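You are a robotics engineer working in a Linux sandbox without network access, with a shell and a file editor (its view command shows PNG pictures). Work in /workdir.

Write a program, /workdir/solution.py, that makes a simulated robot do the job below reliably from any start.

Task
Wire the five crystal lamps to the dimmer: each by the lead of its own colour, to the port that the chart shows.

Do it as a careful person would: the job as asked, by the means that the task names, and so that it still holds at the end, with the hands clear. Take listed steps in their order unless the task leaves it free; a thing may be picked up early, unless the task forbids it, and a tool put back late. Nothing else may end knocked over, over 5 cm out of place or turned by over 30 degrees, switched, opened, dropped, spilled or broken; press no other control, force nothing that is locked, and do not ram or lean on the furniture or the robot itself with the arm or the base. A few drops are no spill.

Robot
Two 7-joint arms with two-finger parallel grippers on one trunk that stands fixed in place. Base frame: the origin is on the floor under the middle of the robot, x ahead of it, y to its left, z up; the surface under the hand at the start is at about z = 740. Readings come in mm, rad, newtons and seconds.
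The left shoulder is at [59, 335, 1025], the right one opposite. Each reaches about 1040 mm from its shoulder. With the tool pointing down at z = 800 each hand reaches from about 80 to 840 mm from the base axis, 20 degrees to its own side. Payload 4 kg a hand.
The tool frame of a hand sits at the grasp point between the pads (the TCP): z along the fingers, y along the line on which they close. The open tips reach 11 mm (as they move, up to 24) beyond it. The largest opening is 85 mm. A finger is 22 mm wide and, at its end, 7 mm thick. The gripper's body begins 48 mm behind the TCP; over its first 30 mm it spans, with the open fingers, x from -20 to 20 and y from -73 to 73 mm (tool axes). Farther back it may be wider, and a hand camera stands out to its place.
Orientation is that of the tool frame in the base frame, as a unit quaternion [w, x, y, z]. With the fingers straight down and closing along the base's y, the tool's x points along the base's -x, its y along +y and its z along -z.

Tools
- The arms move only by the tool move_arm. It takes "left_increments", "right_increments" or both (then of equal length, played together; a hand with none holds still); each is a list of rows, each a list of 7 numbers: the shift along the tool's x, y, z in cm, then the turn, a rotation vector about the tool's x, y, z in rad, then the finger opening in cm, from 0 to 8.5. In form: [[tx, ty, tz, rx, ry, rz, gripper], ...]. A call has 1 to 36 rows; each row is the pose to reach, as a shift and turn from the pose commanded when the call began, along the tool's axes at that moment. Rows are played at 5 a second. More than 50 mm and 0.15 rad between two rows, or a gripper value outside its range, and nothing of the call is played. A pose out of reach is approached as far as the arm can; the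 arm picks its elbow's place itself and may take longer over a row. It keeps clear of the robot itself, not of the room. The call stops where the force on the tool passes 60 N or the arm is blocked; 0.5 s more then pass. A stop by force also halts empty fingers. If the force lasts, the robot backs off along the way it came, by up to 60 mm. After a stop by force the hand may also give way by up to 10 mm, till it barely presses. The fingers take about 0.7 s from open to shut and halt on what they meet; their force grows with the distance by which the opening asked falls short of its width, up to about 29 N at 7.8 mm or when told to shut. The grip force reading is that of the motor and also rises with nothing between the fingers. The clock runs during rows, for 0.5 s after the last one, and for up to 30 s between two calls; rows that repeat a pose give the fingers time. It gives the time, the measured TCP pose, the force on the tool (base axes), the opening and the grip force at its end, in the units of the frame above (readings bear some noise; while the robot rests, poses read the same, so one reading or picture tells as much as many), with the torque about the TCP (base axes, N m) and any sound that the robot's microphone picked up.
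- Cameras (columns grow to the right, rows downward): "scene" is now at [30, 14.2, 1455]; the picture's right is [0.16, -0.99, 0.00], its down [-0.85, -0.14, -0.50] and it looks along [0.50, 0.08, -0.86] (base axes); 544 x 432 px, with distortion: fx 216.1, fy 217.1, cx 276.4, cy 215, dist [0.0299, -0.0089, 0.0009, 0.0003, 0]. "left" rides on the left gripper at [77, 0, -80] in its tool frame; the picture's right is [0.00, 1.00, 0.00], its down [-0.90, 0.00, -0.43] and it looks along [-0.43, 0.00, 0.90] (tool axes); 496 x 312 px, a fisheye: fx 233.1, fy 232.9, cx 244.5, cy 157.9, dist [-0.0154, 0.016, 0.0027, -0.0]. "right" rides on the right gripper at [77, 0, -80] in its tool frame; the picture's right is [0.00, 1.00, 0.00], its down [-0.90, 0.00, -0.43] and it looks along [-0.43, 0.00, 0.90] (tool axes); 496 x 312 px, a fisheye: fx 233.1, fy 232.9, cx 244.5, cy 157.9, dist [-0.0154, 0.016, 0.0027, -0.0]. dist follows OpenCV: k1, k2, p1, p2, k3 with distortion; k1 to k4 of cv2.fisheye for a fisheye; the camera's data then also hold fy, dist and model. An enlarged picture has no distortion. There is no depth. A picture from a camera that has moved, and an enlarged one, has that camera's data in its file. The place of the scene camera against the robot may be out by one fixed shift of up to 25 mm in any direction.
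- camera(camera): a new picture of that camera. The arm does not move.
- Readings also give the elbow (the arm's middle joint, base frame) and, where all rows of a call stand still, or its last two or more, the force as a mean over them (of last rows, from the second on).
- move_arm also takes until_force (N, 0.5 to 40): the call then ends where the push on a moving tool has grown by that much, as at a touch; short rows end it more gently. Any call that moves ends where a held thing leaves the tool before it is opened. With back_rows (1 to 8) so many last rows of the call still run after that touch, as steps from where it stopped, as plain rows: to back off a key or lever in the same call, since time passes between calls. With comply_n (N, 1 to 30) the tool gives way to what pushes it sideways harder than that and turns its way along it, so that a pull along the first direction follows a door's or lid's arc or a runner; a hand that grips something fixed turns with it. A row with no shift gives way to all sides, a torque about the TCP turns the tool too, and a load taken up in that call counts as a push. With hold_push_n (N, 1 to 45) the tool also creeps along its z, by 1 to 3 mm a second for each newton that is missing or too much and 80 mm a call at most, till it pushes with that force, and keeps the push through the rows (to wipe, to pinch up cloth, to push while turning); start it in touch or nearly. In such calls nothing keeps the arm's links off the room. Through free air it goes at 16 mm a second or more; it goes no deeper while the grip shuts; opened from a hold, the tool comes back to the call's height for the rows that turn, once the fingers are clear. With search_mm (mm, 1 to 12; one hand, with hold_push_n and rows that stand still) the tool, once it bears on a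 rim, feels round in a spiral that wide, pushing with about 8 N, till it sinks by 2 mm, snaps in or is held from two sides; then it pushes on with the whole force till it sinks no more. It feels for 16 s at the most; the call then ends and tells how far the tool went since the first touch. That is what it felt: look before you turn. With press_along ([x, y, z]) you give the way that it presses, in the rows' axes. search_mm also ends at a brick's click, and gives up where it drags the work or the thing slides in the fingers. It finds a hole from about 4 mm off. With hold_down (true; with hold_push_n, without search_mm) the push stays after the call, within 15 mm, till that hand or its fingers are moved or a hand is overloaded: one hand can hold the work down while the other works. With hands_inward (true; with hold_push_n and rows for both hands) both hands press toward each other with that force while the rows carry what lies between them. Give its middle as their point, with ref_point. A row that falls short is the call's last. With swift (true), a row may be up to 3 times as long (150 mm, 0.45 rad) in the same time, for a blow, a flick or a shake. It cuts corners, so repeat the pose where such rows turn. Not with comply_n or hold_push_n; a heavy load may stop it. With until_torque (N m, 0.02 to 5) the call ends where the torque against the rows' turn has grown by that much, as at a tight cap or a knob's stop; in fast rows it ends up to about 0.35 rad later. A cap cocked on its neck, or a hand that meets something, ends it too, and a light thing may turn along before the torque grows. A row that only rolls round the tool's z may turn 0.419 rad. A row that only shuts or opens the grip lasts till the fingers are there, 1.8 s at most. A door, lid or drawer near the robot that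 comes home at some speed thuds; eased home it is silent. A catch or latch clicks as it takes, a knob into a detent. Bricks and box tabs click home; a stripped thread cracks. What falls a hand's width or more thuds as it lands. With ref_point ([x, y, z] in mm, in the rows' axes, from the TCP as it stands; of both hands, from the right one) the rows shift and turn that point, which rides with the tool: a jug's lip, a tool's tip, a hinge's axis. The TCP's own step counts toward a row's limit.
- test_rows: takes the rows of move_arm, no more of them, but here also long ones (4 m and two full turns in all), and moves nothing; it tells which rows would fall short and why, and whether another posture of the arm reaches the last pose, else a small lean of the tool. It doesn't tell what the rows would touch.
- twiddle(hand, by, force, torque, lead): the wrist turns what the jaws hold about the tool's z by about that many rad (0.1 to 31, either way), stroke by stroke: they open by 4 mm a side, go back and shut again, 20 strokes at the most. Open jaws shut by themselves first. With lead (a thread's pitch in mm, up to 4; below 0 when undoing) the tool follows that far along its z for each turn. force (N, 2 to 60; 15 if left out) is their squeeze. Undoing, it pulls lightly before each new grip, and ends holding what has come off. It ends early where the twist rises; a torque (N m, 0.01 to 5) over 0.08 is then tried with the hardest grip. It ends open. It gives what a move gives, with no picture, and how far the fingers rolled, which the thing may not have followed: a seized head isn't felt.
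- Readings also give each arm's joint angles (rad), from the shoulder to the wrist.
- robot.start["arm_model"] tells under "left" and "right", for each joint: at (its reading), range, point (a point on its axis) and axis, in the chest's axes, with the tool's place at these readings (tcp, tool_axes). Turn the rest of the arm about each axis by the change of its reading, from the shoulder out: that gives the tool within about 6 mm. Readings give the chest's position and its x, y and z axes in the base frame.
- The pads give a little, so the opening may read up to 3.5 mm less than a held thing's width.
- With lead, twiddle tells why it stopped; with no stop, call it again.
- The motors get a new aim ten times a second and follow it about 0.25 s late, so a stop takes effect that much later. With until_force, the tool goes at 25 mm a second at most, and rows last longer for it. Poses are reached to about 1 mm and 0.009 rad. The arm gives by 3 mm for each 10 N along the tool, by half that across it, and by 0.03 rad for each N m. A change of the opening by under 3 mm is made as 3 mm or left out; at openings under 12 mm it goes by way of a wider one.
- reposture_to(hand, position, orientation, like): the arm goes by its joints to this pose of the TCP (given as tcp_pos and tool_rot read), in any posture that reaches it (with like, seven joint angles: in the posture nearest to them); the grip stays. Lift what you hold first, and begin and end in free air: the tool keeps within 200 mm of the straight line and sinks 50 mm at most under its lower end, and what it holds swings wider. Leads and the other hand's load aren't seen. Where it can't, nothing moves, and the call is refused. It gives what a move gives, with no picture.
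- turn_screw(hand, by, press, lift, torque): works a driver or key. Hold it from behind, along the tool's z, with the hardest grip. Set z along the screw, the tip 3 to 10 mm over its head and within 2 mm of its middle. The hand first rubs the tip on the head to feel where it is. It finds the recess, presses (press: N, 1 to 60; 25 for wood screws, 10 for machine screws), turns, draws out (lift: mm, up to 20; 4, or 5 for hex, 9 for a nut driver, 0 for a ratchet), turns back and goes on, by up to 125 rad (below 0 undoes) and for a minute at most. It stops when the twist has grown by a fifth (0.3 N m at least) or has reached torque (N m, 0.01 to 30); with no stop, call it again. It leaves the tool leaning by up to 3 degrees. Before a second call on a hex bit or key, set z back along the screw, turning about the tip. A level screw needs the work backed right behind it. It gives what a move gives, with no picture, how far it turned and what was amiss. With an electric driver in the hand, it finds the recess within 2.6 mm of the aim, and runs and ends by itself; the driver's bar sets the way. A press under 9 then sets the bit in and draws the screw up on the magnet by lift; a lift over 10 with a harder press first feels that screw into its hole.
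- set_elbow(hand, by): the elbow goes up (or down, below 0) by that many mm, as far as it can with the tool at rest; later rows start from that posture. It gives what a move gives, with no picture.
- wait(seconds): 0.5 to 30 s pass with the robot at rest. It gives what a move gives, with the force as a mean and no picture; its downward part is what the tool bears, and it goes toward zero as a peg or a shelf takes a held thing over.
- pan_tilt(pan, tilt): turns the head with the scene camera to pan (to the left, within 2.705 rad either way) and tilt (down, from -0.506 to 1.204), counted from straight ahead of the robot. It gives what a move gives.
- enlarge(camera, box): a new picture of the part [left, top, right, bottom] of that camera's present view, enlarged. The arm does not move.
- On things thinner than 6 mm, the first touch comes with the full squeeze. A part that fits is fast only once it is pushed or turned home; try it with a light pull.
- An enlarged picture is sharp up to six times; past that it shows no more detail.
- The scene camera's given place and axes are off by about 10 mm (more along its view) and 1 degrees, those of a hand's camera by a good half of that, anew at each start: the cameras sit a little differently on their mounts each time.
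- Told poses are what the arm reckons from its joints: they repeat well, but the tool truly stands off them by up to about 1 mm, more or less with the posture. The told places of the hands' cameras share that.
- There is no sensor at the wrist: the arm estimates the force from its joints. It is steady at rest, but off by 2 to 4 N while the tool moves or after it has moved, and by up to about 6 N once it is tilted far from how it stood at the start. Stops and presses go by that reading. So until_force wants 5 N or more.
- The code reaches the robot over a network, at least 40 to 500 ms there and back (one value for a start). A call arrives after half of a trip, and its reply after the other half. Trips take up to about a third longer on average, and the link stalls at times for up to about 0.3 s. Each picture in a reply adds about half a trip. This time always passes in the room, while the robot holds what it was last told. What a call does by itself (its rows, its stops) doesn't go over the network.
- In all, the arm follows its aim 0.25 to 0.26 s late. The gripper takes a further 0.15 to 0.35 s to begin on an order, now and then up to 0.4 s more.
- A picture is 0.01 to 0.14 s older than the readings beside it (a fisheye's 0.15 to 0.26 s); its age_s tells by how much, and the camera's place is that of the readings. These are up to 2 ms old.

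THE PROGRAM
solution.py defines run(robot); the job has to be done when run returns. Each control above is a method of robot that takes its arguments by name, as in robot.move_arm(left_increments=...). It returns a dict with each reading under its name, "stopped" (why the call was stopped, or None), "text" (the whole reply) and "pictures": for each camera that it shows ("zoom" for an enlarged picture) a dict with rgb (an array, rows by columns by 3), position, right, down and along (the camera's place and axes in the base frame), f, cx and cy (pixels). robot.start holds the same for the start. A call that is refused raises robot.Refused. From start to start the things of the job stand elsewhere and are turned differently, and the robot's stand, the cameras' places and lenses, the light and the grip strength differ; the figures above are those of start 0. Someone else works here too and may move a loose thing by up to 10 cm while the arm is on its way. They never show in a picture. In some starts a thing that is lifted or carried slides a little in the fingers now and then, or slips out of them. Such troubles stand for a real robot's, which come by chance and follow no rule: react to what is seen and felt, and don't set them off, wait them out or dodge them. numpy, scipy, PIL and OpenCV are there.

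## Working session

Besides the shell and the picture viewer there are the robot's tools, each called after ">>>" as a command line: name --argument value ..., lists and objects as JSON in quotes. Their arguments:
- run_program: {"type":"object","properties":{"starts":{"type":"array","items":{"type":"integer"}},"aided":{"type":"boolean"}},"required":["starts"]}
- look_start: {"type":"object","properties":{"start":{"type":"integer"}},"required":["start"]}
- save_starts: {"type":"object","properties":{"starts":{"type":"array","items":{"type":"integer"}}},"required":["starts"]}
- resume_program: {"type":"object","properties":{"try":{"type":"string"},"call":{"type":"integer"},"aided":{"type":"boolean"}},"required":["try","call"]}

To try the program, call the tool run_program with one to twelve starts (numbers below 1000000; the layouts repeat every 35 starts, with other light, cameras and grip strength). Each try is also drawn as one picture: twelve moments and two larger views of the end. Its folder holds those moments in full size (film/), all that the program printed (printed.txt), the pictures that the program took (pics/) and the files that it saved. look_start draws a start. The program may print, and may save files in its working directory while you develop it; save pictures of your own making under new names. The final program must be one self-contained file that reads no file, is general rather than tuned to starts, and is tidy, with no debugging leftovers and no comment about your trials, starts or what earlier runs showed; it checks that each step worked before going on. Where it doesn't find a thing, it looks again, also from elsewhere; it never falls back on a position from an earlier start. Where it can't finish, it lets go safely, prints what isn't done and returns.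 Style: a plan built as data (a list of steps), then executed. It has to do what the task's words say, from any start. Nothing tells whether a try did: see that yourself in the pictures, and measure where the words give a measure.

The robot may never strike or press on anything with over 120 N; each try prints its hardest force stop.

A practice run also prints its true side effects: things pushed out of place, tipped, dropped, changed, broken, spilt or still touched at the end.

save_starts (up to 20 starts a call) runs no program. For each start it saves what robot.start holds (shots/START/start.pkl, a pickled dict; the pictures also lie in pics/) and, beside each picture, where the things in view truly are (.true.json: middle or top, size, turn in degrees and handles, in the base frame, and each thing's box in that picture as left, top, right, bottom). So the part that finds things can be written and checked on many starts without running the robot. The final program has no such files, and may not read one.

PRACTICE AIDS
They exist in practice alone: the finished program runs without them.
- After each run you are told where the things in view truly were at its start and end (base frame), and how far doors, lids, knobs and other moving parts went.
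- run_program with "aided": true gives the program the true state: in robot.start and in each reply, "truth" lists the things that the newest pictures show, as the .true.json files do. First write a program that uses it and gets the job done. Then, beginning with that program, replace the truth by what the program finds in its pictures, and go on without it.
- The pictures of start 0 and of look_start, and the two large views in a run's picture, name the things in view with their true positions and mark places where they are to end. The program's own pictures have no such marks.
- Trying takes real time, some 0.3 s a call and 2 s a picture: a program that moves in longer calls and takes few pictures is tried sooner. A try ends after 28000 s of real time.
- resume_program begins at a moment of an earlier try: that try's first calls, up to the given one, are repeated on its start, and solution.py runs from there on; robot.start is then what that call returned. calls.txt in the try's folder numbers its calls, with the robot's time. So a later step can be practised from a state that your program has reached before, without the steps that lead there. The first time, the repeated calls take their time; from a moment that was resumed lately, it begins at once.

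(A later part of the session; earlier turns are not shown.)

>>> run_program --starts '[46,35,36,41,43,44,45,47,48,49,50,53]' --aided true

```text
start 46: the program ran to its end; ended at 1151 s after 587 calls; force stops 0; side effects: none; picture: runs/044_start46/film.png
truly, at the start (base frame, mm): orange lead middle [353.0, 95.0, 743.0]; orange plug middle [496.0, 68.0, 747.0], turned -124.0 degrees; orange plug middle [430.0, -28.0, 747.0], turned -124.0 degrees; white lead middle [334.0, -408.0, 742.0]; white plug middle [478.0, -390.0, 747.0], turned -106.0 degrees; white plug middle [446.0, -501.0, 747.0], turned -106.0 degrees; purple lead middle [350.0, -246.0, 744.0]; purple plug middle [465.0, -161.0, 747.0], turned -79.0 degrees; purple plug middle [496.0, -274.0, 747.0], turned -78.0 degrees; blue lead middle [393.0, 253.0, 743.0]; blue plug middle [537.0, 269.0, 747.0], turned -107.0 degrees; blue plug middle [503.0, 158.0, 747.0], turned -107.0 degrees; green lead middle [365.0, -138.0, 743.0]; green plug middle [502.0, -91.0, 747.0], turned -94.0 degrees; green plug middle [494.0, -206.0, 747.0], turned -94.0 degrees; selenite lamp middle [683.0, 78.0, 840.0], turned -74.0 degrees
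truly, at the end (base frame, mm): orange lead middle [503.0, 47.0, 752.0]; orange plug middle [628.0, 208.0, 770.0], turned -65.0 degrees; orange plug middle [605.0, -94.0, 770.0], turned -88.0 degrees; white lead middle [483.0, -48.0, 754.0]; white plug middle [604.0, 56.0, 770.0], turned -74.0 degrees; white plug middle [608.0, -166.0, 770.0], turned -88.0 degrees; purple lead middle [475.0, -172.0, 749.0]; purple plug middle [602.0, -58.0, 769.0], turned -87.0 degrees; purple plug middle [594.0, -288.0, 769.0], turned -92.0 degrees; blue lead middle [549.0, -277.0, 768.0]; blue plug middle [606.0, -130.0, 770.0], turned -86.0 degrees; blue plug middle [665.0, -406.0, 771.0], turned 88.0 degrees; green lead middle [492.0, -340.0, 752.0]; green plug middle [610.0, -202.0, 770.0], turned -86.0 degrees; green plug middle [599.0, -509.0, 770.0], turned -120.0 degrees; end ball middle [414.0, 450.0, 758.0], turned -90.0 degrees
Looking again: the right hand was stopped: stopped in row 1 (right hand): the held thing left the tool; the commanded pose is now the measured one
Looking again: the right hand fell short of its pose
Looking again: the right hand fell short of its pose
Looking again: the right hand fell short of its pose
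Looking again: the right hand fell short of its pose
Looking again: the right hand fell short of its pose
Looking again: the right hand fell short of its pose
Looking again: the right hand fell short of its pose
Looking again: the right hand fell short of its pose
Looking again: the right hand fell short of its pose
Looking again: the right hand fell short of its pose
Looking again: the right hand fell short of its pose
Looking again: the right hand fell short of its pose
Looking again: the right hand fell short of its pose
Looking again: the right hand fell short of its pose
Could not connect the white lead: the white lead is not fully plugged in
Looking again: the right hand fell short of its pose
Looking again: the blue lead was not gripped cleanly
All five lamps are wired.
1148.8 587

start 35: the program ran to its end; ended at 859 s after 447 calls; force stops 0; side effects: none; picture: runs/044_start35/film.png
truly, at the start (base frame, mm): orange lead middle [346.0, 239.0, 743.0]; orange plug middle [484.0, 248.0, 747.0], turned -111.0 degrees; orange plug middle [459.0, 140.0, 747.0], turned -109.0 degrees; white lead middle [374.0, -249.0, 743.0]; white plug middle [519.0, -234.0, 747.0], turned -108.0 degrees; white plug middle [483.0, -345.0, 747.0], turned -108.0 degrees; purple lead middle [319.0, -78.0, 742.0]; purple plug middle [429.0, 16.0, 747.0], turned -74.0 degrees; purple plug middle [462.0, -87.0, 747.0], turned -74.0 degrees; blue lead middle [398.0, 357.0, 744.0]; blue plug middle [539.0, 410.0, 747.0], turned -91.0 degrees; blue plug middle [522.0, 296.0, 747.0], turned -90.0 degrees; green lead middle [408.0, -81.0, 743.0]; green plug middle [530.0, -2.0, 747.0], turned -81.0 degrees; green plug middle [548.0, -117.0, 747.0], turned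 -81.0 degrees; agate lamp middle [653.0, -258.0, 822.0], turned -94.0 degrees
truly, at the end (base frame, mm): orange lead middle [496.0, 244.0, 752.0]; orange plug middle [613.0, 388.0, 770.0], turned -104.0 degrees; orange plug middle [595.0, 77.0, 770.0], turned -100.0 degrees; white lead middle [458.0, 122.0, 751.0]; white plug middle [578.0, 242.0, 770.0], turned -85.0 degrees; white plug middle [585.0, 5.0, 769.0], turned -98.0 degrees; purple lead middle [488.0, -6.0, 752.0]; purple plug middle [599.0, 111.0, 769.0], turned -97.0 degrees; purple plug middle [622.0, -129.0, 770.0], turned -101.0 degrees; blue lead middle [468.0, -99.0, 753.0]; blue plug middle [590.0, 41.0, 770.0], turned -99.0 degrees; blue plug middle [572.0, -256.0, 769.0], turned -94.0 degrees; green lead middle [502.0, -197.0, 751.0]; green plug middle [580.0, -31.0, 769.0], turned -96.0 degrees; green plug middle [626.0, -366.0, 770.0], turned -96.0 degrees; thumb nut middle [382.0, -585.0, 756.0], turned -90.0 degrees
All five lamps are wired.
855.8 447

start 36: the program ran to its end; ended at 2260 s after 1097 calls; force stops 0; side effects: none; picture: runs/044_start36/film.png
truly, at the start (base frame, mm): orange lead middle [454.0, 234.0, 743.0]; orange plug middle [596.0, 264.0, 747.0], turned -102.0 degrees; orange plug middle [573.0, 151.0, 747.0], turned -102.0 degrees; white lead middle [515.0, -126.0, 743.0]; white plug middle [659.0, -142.0, 747.0], turned -120.0 degrees; white plug middle [602.0, -242.0, 747.0], turned -120.0 degrees; purple lead middle [457.0, -86.0, 743.0]; purple plug middle [542.0, 34.0, 747.0], turned -62.0 degrees; purple plug middle [602.0, -72.0, 747.0], turned -61.0 degrees; blue lead middle [535.0, 441.0, 743.0]; blue plug middle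 [680.0, 444.0, 747.0], turned -112.0 degrees; blue plug middle [636.0, 336.0, 747.0], turned -112.0 degrees; green lead middle [485.0, 36.0, 743.0]; green plug middle [626.0, 92.0, 747.0], turned -89.0 degrees; green plug middle [609.0, -27.0, 747.0], turned -89.0 degrees; agate lamp middle [762.0, -256.0, 822.0], turned -88.0 degrees
truly, at the end (base frame, mm): orange lead middle [658.0, 215.0, 751.0]; orange plug middle [813.0, 356.0, 770.0], turned -84.0 degrees; orange plug middle [716.0, 54.0, 769.0], turned -89.0 degrees; white lead middle [615.0, -122.0, 754.0]; white plug middle [676.0, -44.0, 750.0], turned -54.0 degrees; white plug middle [720.0, -20.0, 770.0], turned -82.0 degrees; purple lead middle [602.0, -44.0, 752.0]; purple plug middle [715.0, 89.0, 769.0], turned -85.0 degrees; purple plug middle [734.0, -141.0, 769.0], turned -95.0 degrees; blue lead middle [582.0, -116.0, 754.0]; blue plug middle [719.0, 17.0, 770.0], turned -87.0 degrees; blue plug middle [681.0, -258.0, 770.0], turned -90.0 degrees; green lead middle [594.0, -195.0, 750.0]; green plug middle [722.0, -54.0, 768.0], turned -87.0 degrees; green plug middle [688.0, -357.0, 769.0], turned -110.0 degrees; thumb nut middle [482.0, -585.0, 756.0], turned -90.0 degrees
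Looking again: the left hand was stopped: stopped in row 2 (left hand): the force on the tool changed by as much as was asked; the commanded pose now lies on the row's line, as far along as the tool got
Looking again: the white cord does not lie free there
Looking again: the left hand was stopped: stopped in row 3 (left hand): the force on the tool changed by as much as was asked; the commanded pose now lies on the row's line, as far along as the tool got
Looking again: the white plug could not be made out
Looking again: the white plug can't be got at
Looking again: the white cord does not lie free there
Looking again: the left hand was stopped: stopped in row 3 (left hand): the force on the tool changed by as much as was asked; the commanded pose now lies on the row's line, as far along as the tool got
Looking again: the white plug is not where it was seen
Looking again: the white plug can't be got at
Looking again: the white plug could not be made out
Looking again: the white plug can't be got at
Looking again: the white plug is not where it was seen
Could not connect the white lead: the white lead is not fully plugged in
Looking again: the white lead was not gripped cleanly
Looking again: the white lead was not gripped cleanly
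Looking again: the white plug can't be got at
Looking again: the white lead was not gripped cleanly
Looking again: the white plug could not be made out
Looking again: the white cord does not lie free there
Looking again: the white plug could not be made out
Looking again: the fingers did not get down to the table
Looking again: the fingers did not get down to the table
Looking again: the fingers did not get down to the table
Looking again: the fingers did not get down to the table
Could not connect the white lead: the white lead is not fully plugged in
Looking again: the white cord does not lie free there
Looking again: the white plug is not where it was seen
Looking again: the fingers did not get down to the table
Looking again: the fingers did not get down to the table
Looking again: the fingers did not get down to the table
Looking again: the fingers did not get down to the table
Looking again: the fingers did not get down to the table
Looking again: the fingers did not get down to the table
Looking again: the white plug is not where it was seen
Looking again: the fingers did not get down to the table
Could not connect the white lead: the white lead is not fully plugged in
Not done: the white lead in its lamp
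2259.2 1097

start 41: the program ran to its end; ended at 1064 s after 518 calls; force stops 0; side effects: none; picture: runs/044_start41/film.png
truly, at the start (base frame, mm): orange lead middle [391.0, 216.0, 744.0]; orange plug middle [529.0, 182.0, 747.0], turned -131.0 degrees; orange plug middle [459.0, 82.0, 747.0], turned -128.0 degrees; white lead middle [318.0, -305.0, 742.0]; white plug middle [426.0, -207.0, 747.0], turned -72.0 degrees; white plug middle [462.0, -318.0, 747.0], turned -72.0 degrees; purple lead middle [423.0, -176.0, 743.0]; purple plug middle [564.0, -141.0, 747.0], turned -99.0 degrees; purple plug middle [545.0, -255.0, 747.0], turned -99.0 degrees; blue lead middle [419.0, 277.0, 743.0]; blue plug middle [544.0, 349.0, 747.0], turned -84.0 degrees; blue plug middle [558.0, 234.0, 747.0], turned -84.0 degrees; green lead middle [420.0, 49.0, 743.0]; green plug middle [557.0, 98.0, 747.0], turned -94.0 degrees; green plug middle [549.0, -18.0, 747.0], turned -94.0 degrees; selenite lamp middle [700.0, 156.0, 840.0], turned -82.0 degrees
truly, at the end (base frame, mm): orange lead middle [494.0, 153.0, 752.0]; orange plug middle [603.0, 315.0, 770.0], turned -74.0 degrees; orange plug middle [612.0, 13.0, 770.0], turned -90.0 degrees; white lead middle [489.0, 33.0, 752.0]; white plug middle [621.0, 144.0, 770.0], turned -81.0 degrees; white plug middle [612.0, -59.0, 769.0], turned -89.0 degrees; purple lead middle [482.0, -74.0, 752.0]; purple plug middle [611.0, 48.0, 770.0], turned -89.0 degrees; purple plug middle [596.0, -198.0, 770.0], turned -87.0 degrees; blue lead middle [525.0, -175.0, 757.0]; blue plug middle [612.0, -23.0, 771.0], turned -89.0 degrees; blue plug middle [666.0, -311.0, 770.0], turned -87.0 degrees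; green lead middle [490.0, -246.0, 752.0]; green plug middle [612.0, -96.0, 770.0], turned -88.0 degrees; green plug middle [586.0, -417.0, 770.0], turned -104.0 degrees; end ball middle [414.0, 550.0, 758.0], turned -90.0 degrees
Looking again: the white plug has shifted in the fingers
Looking again: the fingers did not get down to the table
All five lamps are wired.
1059.2 518

start 43: the program ran to its end; ended at 983 s after 489 calls; force stops 0; side effects: none; picture: runs/044_start43/film.png
truly, at the start (base frame, mm): orange lead middle [336.0, 153.0, 742.0]; orange plug middle [476.0, 181.0, 747.0], turned -102.0 degrees; orange plug middle [456.0, 71.0, 747.0], turned -106.0 degrees; white lead middle [336.0, -333.0, 743.0]; white plug middle [425.0, -219.0, 747.0], turned -61.0 degrees; white plug middle [481.0, -321.0, 747.0], turned -61.0 degrees; purple lead middle [432.0, -129.0, 743.0]; purple plug middle [550.0, -43.0, 747.0], turned -77.0 degrees; purple plug middle [575.0, -156.0, 747.0], turned -77.0 degrees; blue lead middle [373.0, 322.0, 743.0]; blue plug middle [512.0, 364.0, 747.0], turned -97.0 degrees; blue plug middle [498.0, 249.0, 747.0], turned -97.0 degrees; green lead middle [421.0, 124.0, 743.0]; green plug middle [563.0, 163.0, 747.0], turned -95.0 degrees; green plug middle [542.0, 50.0, 747.0], turned -96.0 degrees; selenite lamp middle [691.0, 188.0, 840.0], turned -68.0 degrees
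truly, at the end (base frame, mm): orange lead middle [488.0, 175.0, 752.0]; orange plug middle [595.0, 347.0, 770.0], turned -79.0 degrees; orange plug middle [594.0, 17.0, 770.0], turned -91.0 degrees; white lead middle [477.0, 46.0, 753.0]; white plug middle [614.0, 160.0, 769.0], turned -69.0 degrees; white plug middle [592.0, -55.0, 769.0], turned -90.0 degrees; purple lead middle [479.0, -77.0, 750.0]; purple plug middle [593.0, 53.0, 769.0], turned -89.0 degrees; purple plug middle [607.0, -200.0, 769.0], turned -93.0 degrees; blue lead middle [477.0, -159.0, 755.0]; blue plug middle [592.0, -19.0, 770.0], turned -90.0 degrees; blue plug middle [593.0, -308.0, 770.0], turned -92.0 degrees; green lead middle [495.0, -256.0, 754.0]; green plug middle [592.0, -92.0, 770.0], turned -88.0 degrees; green plug middle [607.0, -417.0, 770.0], turned -89.0 degrees; end ball middle [414.0, 550.0, 758.0], turned -90.0 degrees
Looking again: the green plug has shifted in the fingers
Looking again: the right hand was stopped: stopped in row 3 (right hand): the force on the tool changed by as much as was asked; the commanded pose now lies on the row's line, as far along as the tool got
All five lamps are wired.
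980.0 489

start 44: the program ran to its end; ended at 1545 s after 736 calls; force stops 0; side effects: none; picture: runs/044_start44/film.png
truly, at the start (base frame, mm): orange lead middle [484.0, 201.0, 743.0]; orange plug middle [602.0, 285.0, 747.0], turned -78.0 degrees; orange plug middle [627.0, 172.0, 747.0], turned -78.0 degrees; white lead middle [521.0, -374.0, 743.0]; white plug middle [598.0, -250.0, 747.0], turned -55.0 degrees; white plug middle [664.0, -346.0, 747.0], turned -55.0 degrees; purple lead middle [520.0, -132.0, 743.0]; purple plug middle [647.0, -61.0, 747.0], turned -84.0 degrees; purple plug middle [659.0, -176.0, 747.0], turned -84.0 degrees; blue lead middle [532.0, 407.0, 743.0]; blue plug middle [661.0, 473.0, 747.0], turned -86.0 degrees; blue plug middle [668.0, 357.0, 747.0], turned -86.0 degrees; green lead middle [526.0, 20.0, 743.0]; green plug middle [654.0, 89.0, 747.0], turned -85.0 degrees; green plug middle [664.0, -26.0, 747.0], turned -85.0 degrees; selenite lamp middle [782.0, 286.0, 840.0], turned -86.0 degrees
truly, at the end (base frame, mm): orange lead middle [604.0, 263.0, 753.0]; orange plug middle [707.0, 439.0, 770.0], turned -77.0 degrees; orange plug middle [717.0, 120.0, 769.0], turned -90.0 degrees; white lead middle [586.0, 162.0, 753.0]; white plug middle [702.0, 279.0, 770.0], turned -85.0 degrees; white plug middle [717.0, 47.0, 770.0], turned -89.0 degrees; purple lead middle [605.0, 19.0, 751.0]; purple plug middle [715.0, 155.0, 769.0], turned -88.0 degrees; purple plug middle [736.0, -92.0, 770.0], turned -84.0 degrees; blue lead middle [598.0, 138.0, 761.0]; blue plug middle [716.0, 84.0, 769.0], turned -90.0 degrees; blue plug middle [705.0, 66.0, 749.0], turned 69.0 degrees; green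 lead middle [611.0, -148.0, 753.0]; green plug middle [720.0, 11.0, 770.0], turned -87.0 degrees; green plug middle [718.0, -314.0, 770.0], turned -95.0 degrees; thumb nut middle [481.0, -535.0, 756.0], turned -90.0 degrees
Looking again: the blue lead was not gripped cleanly
Looking again: the blue lead was not gripped cleanly
Looking again: the blue plug can't be got at
Looking again: the blue plug can't be got at
Looking again: the blue cord does not lie free there
Looking again: the blue cord does not lie free there
Looking again: the blue cord does not lie free there
Looking again: the blue lead was not gripped cleanly
Looking again: the blue lead was not gripped cleanly
Looking again: the blue plug could not be made out
Looking again: the blue plug can't be got at
Could not connect the blue lead: the blue lead is not fully plugged in
Looking again: the blue plug could not be made out
Looking again: the blue plug can't be got at
Looking again: the blue plug can't be got at
Looking again: the blue lead was not gripped cleanly
Looking again: the blue lead was not gripped cleanly
Looking again: the blue lead was not gripped cleanly
Looking again: the blue plug can't be got at
Looking again: the blue lead was not gripped cleanly
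Looking again: the blue lead was not gripped cleanly
Looking again: the blue lead was not gripped cleanly
Looking again: the blue plug can't be got at
Looking again: the blue plug can't be got at
Looking again: the blue lead was not gripped cleanly
Looking again: the blue plug could not be made out
Could not connect the blue lead: the blue lead is not fully plugged in
Looking again: the left hand fell short of its pose
Looking again: the blue plug can't be got at
Looking again: the blue plug can't be got at
Looking again: the blue plug can't be got at
Looking again: the left hand fell short of its pose
Looking again: the blue plug can't be got at
Looking again: the left hand fell short of its pose
Looking again: the blue plug can't be got at
Looking again: the blue plug can't be got at
Looking again: the blue plug can't be got at
Looking again: the blue cord does not lie free there
Looking again: the blue plug can't be got at
Looking again: the left hand fell short of its pose
Looking again: the blue plug can't be got at
Could not connect the blue lead: the blue lead is not fully plugged in
Not done: the blue lead in its lamp
1542.7 736

start 45: the program ran to its end; ended at 856 s after 479 calls; force stops 0; side effects: none; picture: runs/044_start45/film.png
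truly, at the start (base frame, mm): orange lead middle [414.0, 161.0, 743.0]; orange plug middle [531.0, 246.0, 747.0], turned -77.0 degrees; orange plug middle [556.0, 133.0, 747.0], turned -77.0 degrees; white lead middle [461.0, -188.0, 743.0]; white plug middle [596.0, -136.0, 747.0], turned -92.0 degrees; white plug middle [592.0, -252.0, 747.0], turned -92.0 degrees; purple lead middle [438.0, -127.0, 743.0]; purple plug middle [579.0, -90.0, 747.0], turned -98.0 degrees; purple plug middle [562.0, -204.0, 747.0], turned -99.0 degrees; blue lead middle [416.0, 336.0, 743.0]; blue plug middle [542.0, 408.0, 747.0], turned -84.0 degrees; blue plug middle [554.0, 293.0, 747.0], turned -84.0 degrees; green lead middle [449.0, 0.0, 743.0]; green plug middle [574.0, 73.0, 747.0], turned -83.0 degrees; green plug middle [588.0, -42.0, 747.0], turned -83.0 degrees; selenite lamp middle [719.0, 247.0, 840.0], turned -78.0 degrees
truly, at the end (base frame, mm): orange lead middle [555.0, 209.0, 751.0]; orange plug middle [674.0, 372.0, 770.0], turned -77.0 degrees; orange plug middle [659.0, 63.0, 769.0], turned -88.0 degrees; white lead middle [531.0, 88.0, 752.0]; white plug middle [640.0, 232.0, 770.0], turned -78.0 degrees; white plug middle [664.0, -9.0, 769.0], turned -86.0 degrees; purple lead middle [528.0, -14.0, 752.0]; purple plug middle [657.0, 98.0, 770.0], turned -86.0 degrees; purple plug middle [649.0, -126.0, 770.0], turned -99.0 degrees; blue lead middle [539.0, -104.0, 755.0]; blue plug middle [660.0, 27.0, 770.0], turned -87.0 degrees; blue plug middle [653.0, -251.0, 770.0], turned -96.0 degrees; green lead middle [558.0, -200.0, 753.0]; green plug middle [666.0, -46.0, 770.0], turned -85.0 degrees; green plug middle [671.0, -365.0, 770.0], turned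 -104.0 degrees; thumb nut middle [431.0, -585.0, 756.0], turned -90.0 degrees
All five lamps are wired.
853.5 479

start 47: the program ran to its end; ended at 1031 s after 459 calls; force stops 0; side effects: none; picture: runs/044_start47/film.png
truly, at the start (base frame, mm): orange lead middle [352.0, 114.0, 740.0]; orange plug middle [475.0, 185.0, 747.0], turned -85.0 degrees; orange plug middle [492.0, 71.0, 747.0], turned -83.0 degrees; white lead middle [460.0, -342.0, 743.0]; white plug middle [588.0, -273.0, 747.0], turned -85.0 degrees; white plug middle [598.0, -388.0, 747.0], turned -85.0 degrees; purple lead middle [435.0, -62.0, 743.0]; purple plug middle [576.0, -95.0, 747.0], turned -127.0 degrees; purple plug middle [507.0, -188.0, 747.0], turned -127.0 degrees; blue lead middle [423.0, 318.0, 743.0]; blue plug middle [550.0, 389.0, 747.0], turned -84.0 degrees; blue plug middle [561.0, 273.0, 747.0], turned -84.0 degrees; green lead middle [431.0, 96.0, 743.0]; green plug middle [575.0, 114.0, 747.0], turned -103.0 degrees; green plug middle [541.0, 2.0, 747.0], turned -103.0 degrees; salt lamp middle [721.0, 352.0, 835.0], turned -77.0 degrees
truly, at the end (base frame, mm): orange lead middle [523.0, 188.0, 751.0]; orange plug middle [642.0, 336.0, 770.0], turned -76.0 degrees; orange plug middle [640.0, 57.0, 770.0], turned -92.0 degrees; white lead middle [533.0, 113.0, 754.0]; white plug middle [673.0, 223.0, 770.0], turned -95.0 degrees; white plug middle [638.0, -15.0, 770.0], turned -91.0 degrees; purple lead middle [519.0, -31.0, 751.0]; purple plug middle [640.0, 92.0, 770.0], turned -91.0 degrees; purple plug middle [643.0, -150.0, 769.0], turned -91.0 degrees; blue lead middle [535.0, -109.0, 753.0]; blue plug middle [638.0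, 21.0, 769.0], turned -91.0 degrees; blue plug middle [671.0, -246.0, 770.0], turned -102.0 degrees; green lead middle [563.0, -203.0, 752.0]; green plug middle [637.0, -51.0, 770.0], turned -90.0 degrees; green plug middle [702.0, -369.0, 769.0], turned -122.0 degrees; thumb nut middle [432.0, -585.0, 756.0], turned -90.0 degrees
All five lamps are wired.
1024.1 459

start 48: the program ran to its end; ended at 2238 s after 1126 calls; force stops 0; side effects: none; picture: runs/044_start48/film.png
truly, at the start (base frame, mm): orange lead middle [359.0, 120.0, 743.0]; orange plug middle [499.0, 160.0, 747.0], turned -98.0 degrees; orange plug middle [483.0, 45.0, 747.0], turned -98.0 degrees; white lead middle [384.0, -313.0, 743.0]; white plug middle [524.0, -351.0, 747.0], turned -129.0 degrees; white plug middle [452.0, -441.0, 747.0], turned -129.0 degrees; purple lead middle [393.0, -150.0, 743.0]; purple plug middle [500.0, -50.0, 747.0], turned -72.0 degrees; purple plug middle [539.0, -167.0, 747.0], turned -72.0 degrees; blue lead middle [432.0, 305.0, 743.0]; blue plug middle [566.0, 359.0, 747.0], turned -92.0 degrees; blue plug middle [563.0, 243.0, 747.0], turned -92.0 degrees; green lead middle [398.0, -13.0, 743.0]; green plug middle [542.0, 6.0, 747.0], turned -106.0 degrees; green plug middle [509.0, -106.0, 747.0], turned -105.0 degrees; amethyst lamp middle [667.0, -261.0, 827.0], turned -95.0 degrees
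truly, at the end (base frame, mm): orange lead middle [513.0, 111.0, 753.0]; orange plug middle [661.0, 249.0, 770.0], turned -78.0 degrees; orange plug middle [594.0, -42.0, 770.0], turned -98.0 degrees; white lead middle [471.0, -226.0, 764.0]; white plug middle [586.0, -114.0, 770.0], turned 84.0 degrees; white plug middle [449.0, -383.0, 747.0], turned -170.0 degrees; purple lead middle [472.0, -123.0, 751.0]; purple plug middle [599.0, -7.0, 769.0], turned -97.0 degrees; purple plug middle [586.0, -257.0, 770.0], turned -94.0 degrees; blue lead middle [531.0, -218.0, 770.0]; blue plug middle [590.0, -78.0, 770.0], turned -95.0 degrees; blue plug middle [633.0, -366.0, 770.0], turned 87.0 degrees; green lead middle [481.0, -292.0, 757.0]; green plug middle [581.0, -150.0, 770.0], turned -97.0 degrees; green plug middle [589.0, -465.0, 769.0], turned -106.0 degrees; amethyst lamp middle [667.0, -262.0, 827.0], turned -94.0 degrees
 short of its pose
Looking again: the white plug can't be got at
Looking again: the right hand fell short of its pose
Looking again: the white plug can't be got at
Looking again: the right hand fell short of its pose
Looking again: the white plug can't be got at
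Could not connect the white lead: the white lead is not fully plugged in
Looking again: the right hand fell short of its pose
Looking again: the right hand fell short of its pose
Looking again: the blue lead was not gripped cleanly
Looking again: the fingers did not get down to the table
Looking again: the right hand fell short of its pose
Looking again: the right hand fell short of its pose
Looking again: the right hand fell short of its pose
Looking again: the right hand fell short of its pose
Looking again: the white lead was not gripped cleanly
Looking again: the right hand fell short of its pose
Looking again: the fingers did not get down to the table
Looking again: the right hand fell short of its pose
Looking again: the right hand fell short of its pose
Looking again: the right hand fell short of its pose
Looking again: the white lead was not gripped cleanly
Looking again: the right hand fell short of its pose
Looking again: the right hand fell short of its pose
Looking again: the right hand fell short of its pose
Could not connect the white lead: the white lead is not fully plugged in
Looking again: the fingers did not get down to the table
Looking again: the left hand fell short of its pose
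Looking again: the left hand fell short of its pose
Looking again: the left hand fell short of its pose
Looking again: the left hand fell short of its pose
Looking again: the left hand fell short of its pose
Looking again: the left hand fell short of its pose
Looking again: the left hand fell short of its pose
Looking again: the left hand fell short of its pose
Looking again: the left hand fell short of its pose
Looking again: the left hand fell short of its pose
Looking again: the left hand fell short of its pose
Looking again: the left hand fell short of its pose
Looking again: the left hand fell short of its pose
Could not connect the white lead: the white lead is not fully plugged in
Could not inspect the connections: the left hand fell short of its pose
Could not inspect the connections: the left hand fell short of its pose
Could not clear the hands: the left hand fell short of its pose
Could not clear the hands: the left hand fell short of its pose
Not done: the white lead in its lamp
2238.0 1126

start 49: the program ran to its end; ended at 2070 s after 1095 calls; force stops 0; side effects: none; picture: runs/044_start49/film.png
truly, at the start (base frame, mm): orange lead middle [396.0, -13.0, 743.0]; orange plug middle [537.0, 23.0, 747.0], turned -100.0 degrees; orange plug middle [517.0, -91.0, 747.0], turned -100.0 degrees; white lead middle [458.0, -422.0, 743.0]; white plug middle [603.0, -413.0, 747.0], turned -110.0 degrees; white plug middle [563.0, -522.0, 747.0], turned -110.0 degrees; purple lead middle [358.0, -245.0, 741.0]; purple plug middle [470.0, -155.0, 747.0], turned -76.0 degrees; purple plug middle [502.0, -261.0, 747.0], turned -73.0 degrees; blue lead middle [363.0, 238.0, 742.0]; blue plug middle [507.0, 248.0, 747.0], turned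 -109.0 degrees; blue plug middle [470.0, 140.0, 747.0], turned -109.0 degrees; green lead middle [452.0, -68.0, 743.0]; green plug middle [597.0, -60.0, 747.0], turned -110.0 degrees; green plug middle [557.0, -169.0, 747.0], turned -111.0 degrees; amethyst lamp middle [701.0, -293.0, 827.0], turned -90.0 degrees
truly, at the end (base frame, mm): orange lead middle [574.0, 77.0, 751.0]; orange plug middle [703.0, 237.0, 770.0], turned -56.0 degrees; orange plug middle [669.0, -75.0, 769.0], turned -104.0 degrees; white lead middle [520.0, 183.0, 754.0]; white plug middle [457.0, 33.0, 747.0], turned 7.0 degrees; white plug middle [650.0, 107.0, 770.0], turned -103.0 degrees; purple lead middle [532.0, -152.0, 752.0]; purple plug middle [677.0, -41.0, 770.0], turned -101.0 degrees; purple plug middle [621.0, -294.0, 770.0], turned -90.0 degrees; blue lead middle [551.0, -252.0, 753.0]; blue plug middle [662.0, -110.0, 770.0], turned -103.0 degrees; blue plug middle [652.0, -398.0, 771.0], turned -92.0 degrees; green lead middle [545.0, -346.0, 751.0]; green plug middle [645.0, -181.0, 769.0], turned -101.0 degrees; green plug middle [643.0, -521.0, 770.0], turned -92.0 degrees; end ball middle [464.0, 450.0, 758.0], turned -90.0 degrees
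: the right hand fell short of its pose
Looking again: the right hand fell short of its pose
Looking again: the right hand fell short of its pose
Looking again: the right hand fell short of its pose
Looking again: the right hand fell short of its pose
Looking again: the right hand fell short of its pose
Looking again: the right hand fell short of its pose
Could not connect the white lead: the white lead is not fully plugged in
Looking again: the right hand fell short of its pose
Looking again: the right hand fell short of its pose
Looking again: the right hand fell short of its pose
Looking again: the right hand fell short of its pose
Looking again: the right hand fell short of its pose
Looking again: the right hand fell short of its pose
Looking again: the right hand fell short of its pose
Looking again: the right hand fell short of its pose
Looking again: the blue lead was not gripped cleanly
Looking again: the right hand fell short of its pose
Looking again: the right hand fell short of its pose
Could not connect the blue lead: the blue lead is not fully plugged in
Looking again: the right hand fell short of its pose
Looking again: the right hand fell short of its pose
Looking again: the right hand fell short of its pose
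Looking again: the right hand fell short of its pose
Looking again: the right hand fell short of its pose
Looking again: the right hand fell short of its pose
Looking again: the right hand fell short of its pose
Looking again: the right hand fell short of its pose
Looking again: the white lead was not gripped cleanly
Looking again: the right hand fell short of its pose
Looking again: the right hand fell short of its pose
Looking again: the right hand fell short of its pose
Looking again: the right hand fell short of its pose
Could not connect the white lead: the white lead is not fully plugged in
Looking again: the right hand fell short of its pose
Looking again: the right hand fell short of its pose
Looking again: the right hand fell short of its pose
Looking again: the white plug is not where it was seen
Looking again: the right hand fell short of its pose
Looking again: the right hand fell short of its pose
Looking again: the right hand fell short of its pose
Looking again: the right hand fell short of its pose
Looking again: the right hand fell short of its pose
Looking again: the right hand fell short of its pose
Could not connect the white lead: the white lead is not fully plugged in
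Not done: the white lead in port 4
2069.8 1095

start 50: the program ran to its end; ended at 844 s after 444 calls; force stops 0; side effects: none; picture: runs/044_start50/film.png
truly, at the start (base frame, mm): orange lead middle [362.0, 96.0, 743.0]; orange plug middle [471.0, 192.0, 747.0], turned -72.0 degrees; orange plug middle [507.0, 82.0, 747.0], turned -72.0 degrees; white lead middle [356.0, -302.0, 743.0]; white plug middle [455.0, -196.0, 747.0], turned -67.0 degrees; white plug middle [501.0, -303.0, 747.0], turned -67.0 degrees; purple lead middle [364.0, -242.0, 743.0]; purple plug middle [471.0, -144.0, 747.0], turned -71.0 degrees; purple plug middle [509.0, -254.0, 747.0], turned -71.0 degrees; blue lead middle [447.0, 412.0, 743.0]; blue plug middle [592.0, 415.0, 747.0], turned -113.0 degrees; blue plug middle [547.0, 308.0, 747.0], turned -113.0 degrees; green lead middle [411.0, -55.0, 742.0]; green plug middle [544.0, -24.0, 747.0], turned -93.0 degrees; green plug middle [538.0, -140.0, 747.0], turned -93.0 degrees; salt lamp middle [663.0, 314.0, 835.0], turned -77.0 degrees
truly, at the end (base frame, mm): orange lead middle [467.0, 139.0, 751.0]; orange plug middle [583.0, 297.0, 770.0], turned -75.0 degrees; orange plug middle [582.0, 21.0, 770.0], turned -85.0 degrees; white lead middle [475.0, 31.0, 754.0]; white plug middle [591.0, 181.0, 770.0], turned -84.0 degrees; white plug middle [588.0, -51.0, 770.0], turned -83.0 degrees; purple lead middle [483.0, -91.0, 750.0]; purple plug middle [578.0, 57.0, 769.0], turned -83.0 degrees; purple plug middle [623.0, -199.0, 769.0], turned -79.0 degrees; blue lead middle [474.0, -161.0, 754.0]; blue plug middle [585.0, -15.0, 770.0], turned -85.0 degrees; blue plug middle [593.0,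 -309.0, 770.0], turned -92.0 degrees; green lead middle [520.0, -216.0, 756.0]; green plug middle [591.0, -86.0, 770.0], turned -87.0 degrees; green plug middle [636.0, -408.0, 770.0], turned -110.0 degrees; end ball middle [414.0, 550.0, 758.0], turned -90.0 degrees
Looking again: the fingers did not get down to the table
All five lamps are wired.
840.8 444

start 53: the program ran to its end; ended at 932 s after 484 calls; force stops 0; side effects: none; picture: runs/044_start53/film.png
truly, at the start (base frame, mm): orange lead middle [357.0, -19.0, 743.0]; orange plug middle [447.0, 92.0, 747.0], turned -60.0 degrees; orange plug middle [504.0, -6.0, 747.0], turned -64.0 degrees; white lead middle [422.0, -414.0, 743.0]; white plug middle [532.0, -320.0, 747.0], turned -73.0 degrees; white plug middle [566.0, -431.0, 747.0], turned -73.0 degrees; purple lead middle [389.0, -273.0, 743.0]; purple plug middle [470.0, -153.0, 747.0], turned -57.0 degrees; purple plug middle [532.0, -250.0, 747.0], turned -57.0 degrees; blue lead middle [351.0, 336.0, 743.0]; blue plug middle [494.0, 358.0, 747.0], turned -105.0 degrees; blue plug middle [465.0, 246.0, 747.0], turned -105.0 degrees; green lead middle [378.0, -35.0, 743.0]; green plug middle [505.0, 46.0, 747.0], turned -80.0 degrees; green plug middle [512.0, -71.0, 747.0], turned -77.0 degrees; amethyst lamp middle [653.0, -201.0, 827.0], turned -85.0 degrees
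truly, at the end (base frame, mm): orange lead middle [494.0, 165.0, 752.0]; orange plug middle [606.0, 333.0, 770.0], turned -73.0 degrees; orange plug middle [598.0, 8.0, 769.0], turned -91.0 degrees; white lead middle [532.0, -15.0, 763.0]; white plug middle [621.0, 169.0, 770.0], turned -77.0 degrees; white plug middle [600.0, -65.0, 770.0], turned -89.0 degrees; purple lead middle [464.0, -73.0, 750.0]; purple plug middle [597.0, 43.0, 769.0], turned -89.0 degrees; purple plug middle [571.0, -208.0, 769.0], turned -86.0 degrees; blue lead middle [523.0, -146.0, 758.0]; blue plug middle [599.0, -29.0, 769.0], turned -89.0 degrees; blue plug middle [652.0, -308.0, 770.0], turned -92.0 degrees; green lead middle [537.0, -224.0, 762.0]; green plug middle [599.0, -101.0, 769.0], turned -88.0 degrees; green plug middle [643.0, -417.0, 770.0], turned -102.0 degrees; end ball middle [414.0, 550.0, 758.0], turned -90.0 degrees
All five lamps are wired.
929.6 484
```

```bash
cd /workdir; for s in 46 48 49 44; do echo == $s; grep -E "short" runs/044_start$s/log.txt | sed 's/chest position.*//' | awk 'NR<=7' | cut -c1-170; done
```

```text
== 46
c40 s19 t54   short right [-4.5 14.4 -2.9] [-0.70 1.4 -0.30] 122 rad) right joints allow a turn about the tool's z of: [0.0, -6.109] 
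c41 s19 t55   short right [-5.5 14.8 -3.9] [-0.20 1.2 0.20] 122 rad) right joints allow a turn about the tool's z of: [0.0, -6.109] 
c42 s19 t56   short right [-5.5 14.6 -4.0] [-0.30 1.1 0.20] 122 rad) right joints allow a turn about the tool's z of: [0.0, -6.109] 
c176 s59 t318   short right [7.4 20.6 -0.98] [-0.10 0.60 -0.30] 105 rad) right joints allow a turn about the tool's z of: [0.0, -6.109] 
c177 s59 t319   short right [7.4 21.8 -0.78] [-1.0 0.20 0.50] 122 rad) right joints allow a turn about the tool's z of: [0.0, -6.109] 
c178 s59 t320   short right [7.4 21.8 -0.88] [-1.0 0.20 0.40] 122 rad) right joints allow a turn about the tool's z of: [0.0, -6.109] 
c178 s59 t320 TROUBLE the right hand fell short of its pose
== 48
c27 s13 t36   short left [2.7 1.8 -1.4] [0.10 0.000 -1.6] ft joints allow a turn about the tool's z of: [1.396, -5.934] 
c29 s13 t40   short right [-3.4 0.21 -3.2] [-0.10 -0.80 0.50] .8] right joints allow a turn about the tool's z of: [0.175, -6.283] 
c42 s19 t54   short right [-8.5 -9.3 -3.5] [0.000 0.20 -0.10]  rad) right joints allow a turn about the tool's z of: [0.0, -6.109] 
c43 s19 t55   short right [-9.4 -8.6 -5.0] [1.9 0.90 -0.40]  rad) right joints allow a turn about the tool's z of: [0.0, -6.109] 
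c44 s19 t56   short right [-9.0 -7.9 -5.4] [2.0 1.4 -0.40]  rad) right joints allow a turn about the tool's z of: [0.0, -6.109] 
c46 s20 t58   short right [-13.5 19.1 -9.8] [2.0 1.6 -0.30]  rad) right joints allow a turn about the tool's z of: [0.0, -6.109] 
c47 s20 t58   short right [-13.5 19.1 -9.8] [2.0 1.5 -0.50]  rad) right joints allow a turn about the tool's z of: [0.0, -6.109] 
== 49
c38 s18 t44   short right [-23.7 -20.5 -10.7] [1.0 -2.5 2.8] 052 rad) right joints allow a turn about the tool's z of: [0.0, -6.109] 
c39 s18 t45   short right [-23.9 -20.1 -10.8] [-0.10 -0.30 1.5] 087 rad) right joints allow a turn about the tool's z of: [0.0, -6.109] 
c40 s18 t46   short right [-23.9 -20.2 -10.8] [-0.10 -0.30 1.5] 122 rad) right joints allow a turn about the tool's z of: [0.0, -6.109] 
c42 s19 t47   short right [-25.0 5.6 -14.3] [-0.10 -0.30 1.5] 105 rad) right joints allow a turn about the tool's z of: [0.0, -6.109] 
c43 s19 t48   short right [-25.0 5.6 -14.3] [-0.10 -0.30 1.5] 105 rad) right joints allow a turn about the tool's z of: [0.0, -6.109] 
c44 s19 t48   short right [-25.0 5.6 -14.3] [-0.10 -0.30 1.5] 105 rad) right joints allow a turn about the tool's z of: [0.0, -6.109] 
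c46 s20 t50   short right [-12.2 8.0 -7.2] [-1.0 0.80 -0.60] 052 rad) right joints allow a turn about the tool's z of: [0.0, -6.109] 
== 44
c348 s99 t695   short right [2.3 -1.7 -3.3] [-0.40 1.0 -3.1] 84.1] right joints allow a turn about the tool's z of: [5.236, -1.047] 
c533 s159 t1134   short left [-3.4 -2.7 -2.1] [0.10 -1.1 1.7] eft joints allow a turn about the tool's z of: [1.396, -5.76] 
c536 s159 t1148   short right [4.9 -1.5 2.3] [-2.7 0.10 -5.3] ht joints allow a turn about the tool's z of: [5.934, -0.349] 
c671 s226 t1471   short left [-99.1 205.3 117.4] [-0.50 0.50 0.000] 1441.2] left joints allow a turn about the tool's z of: [6.283, 0.0] 
c672 s226 t1472   short left [-99.9 204.9 116.4] [0.60 -0.50 0.80] 1441.2] left joints allow a turn about the tool's z of: [6.283, 0.0] 
c673 s226 t1473   short left [-99.7 205.1 115.2] [0.50 -2.6 0.20] 1441.2] left joints allow a turn about the tool's z of: [6.283, 0.0] 
c673 s226 t1473 TROUBLE the left hand fell short of its pose
```

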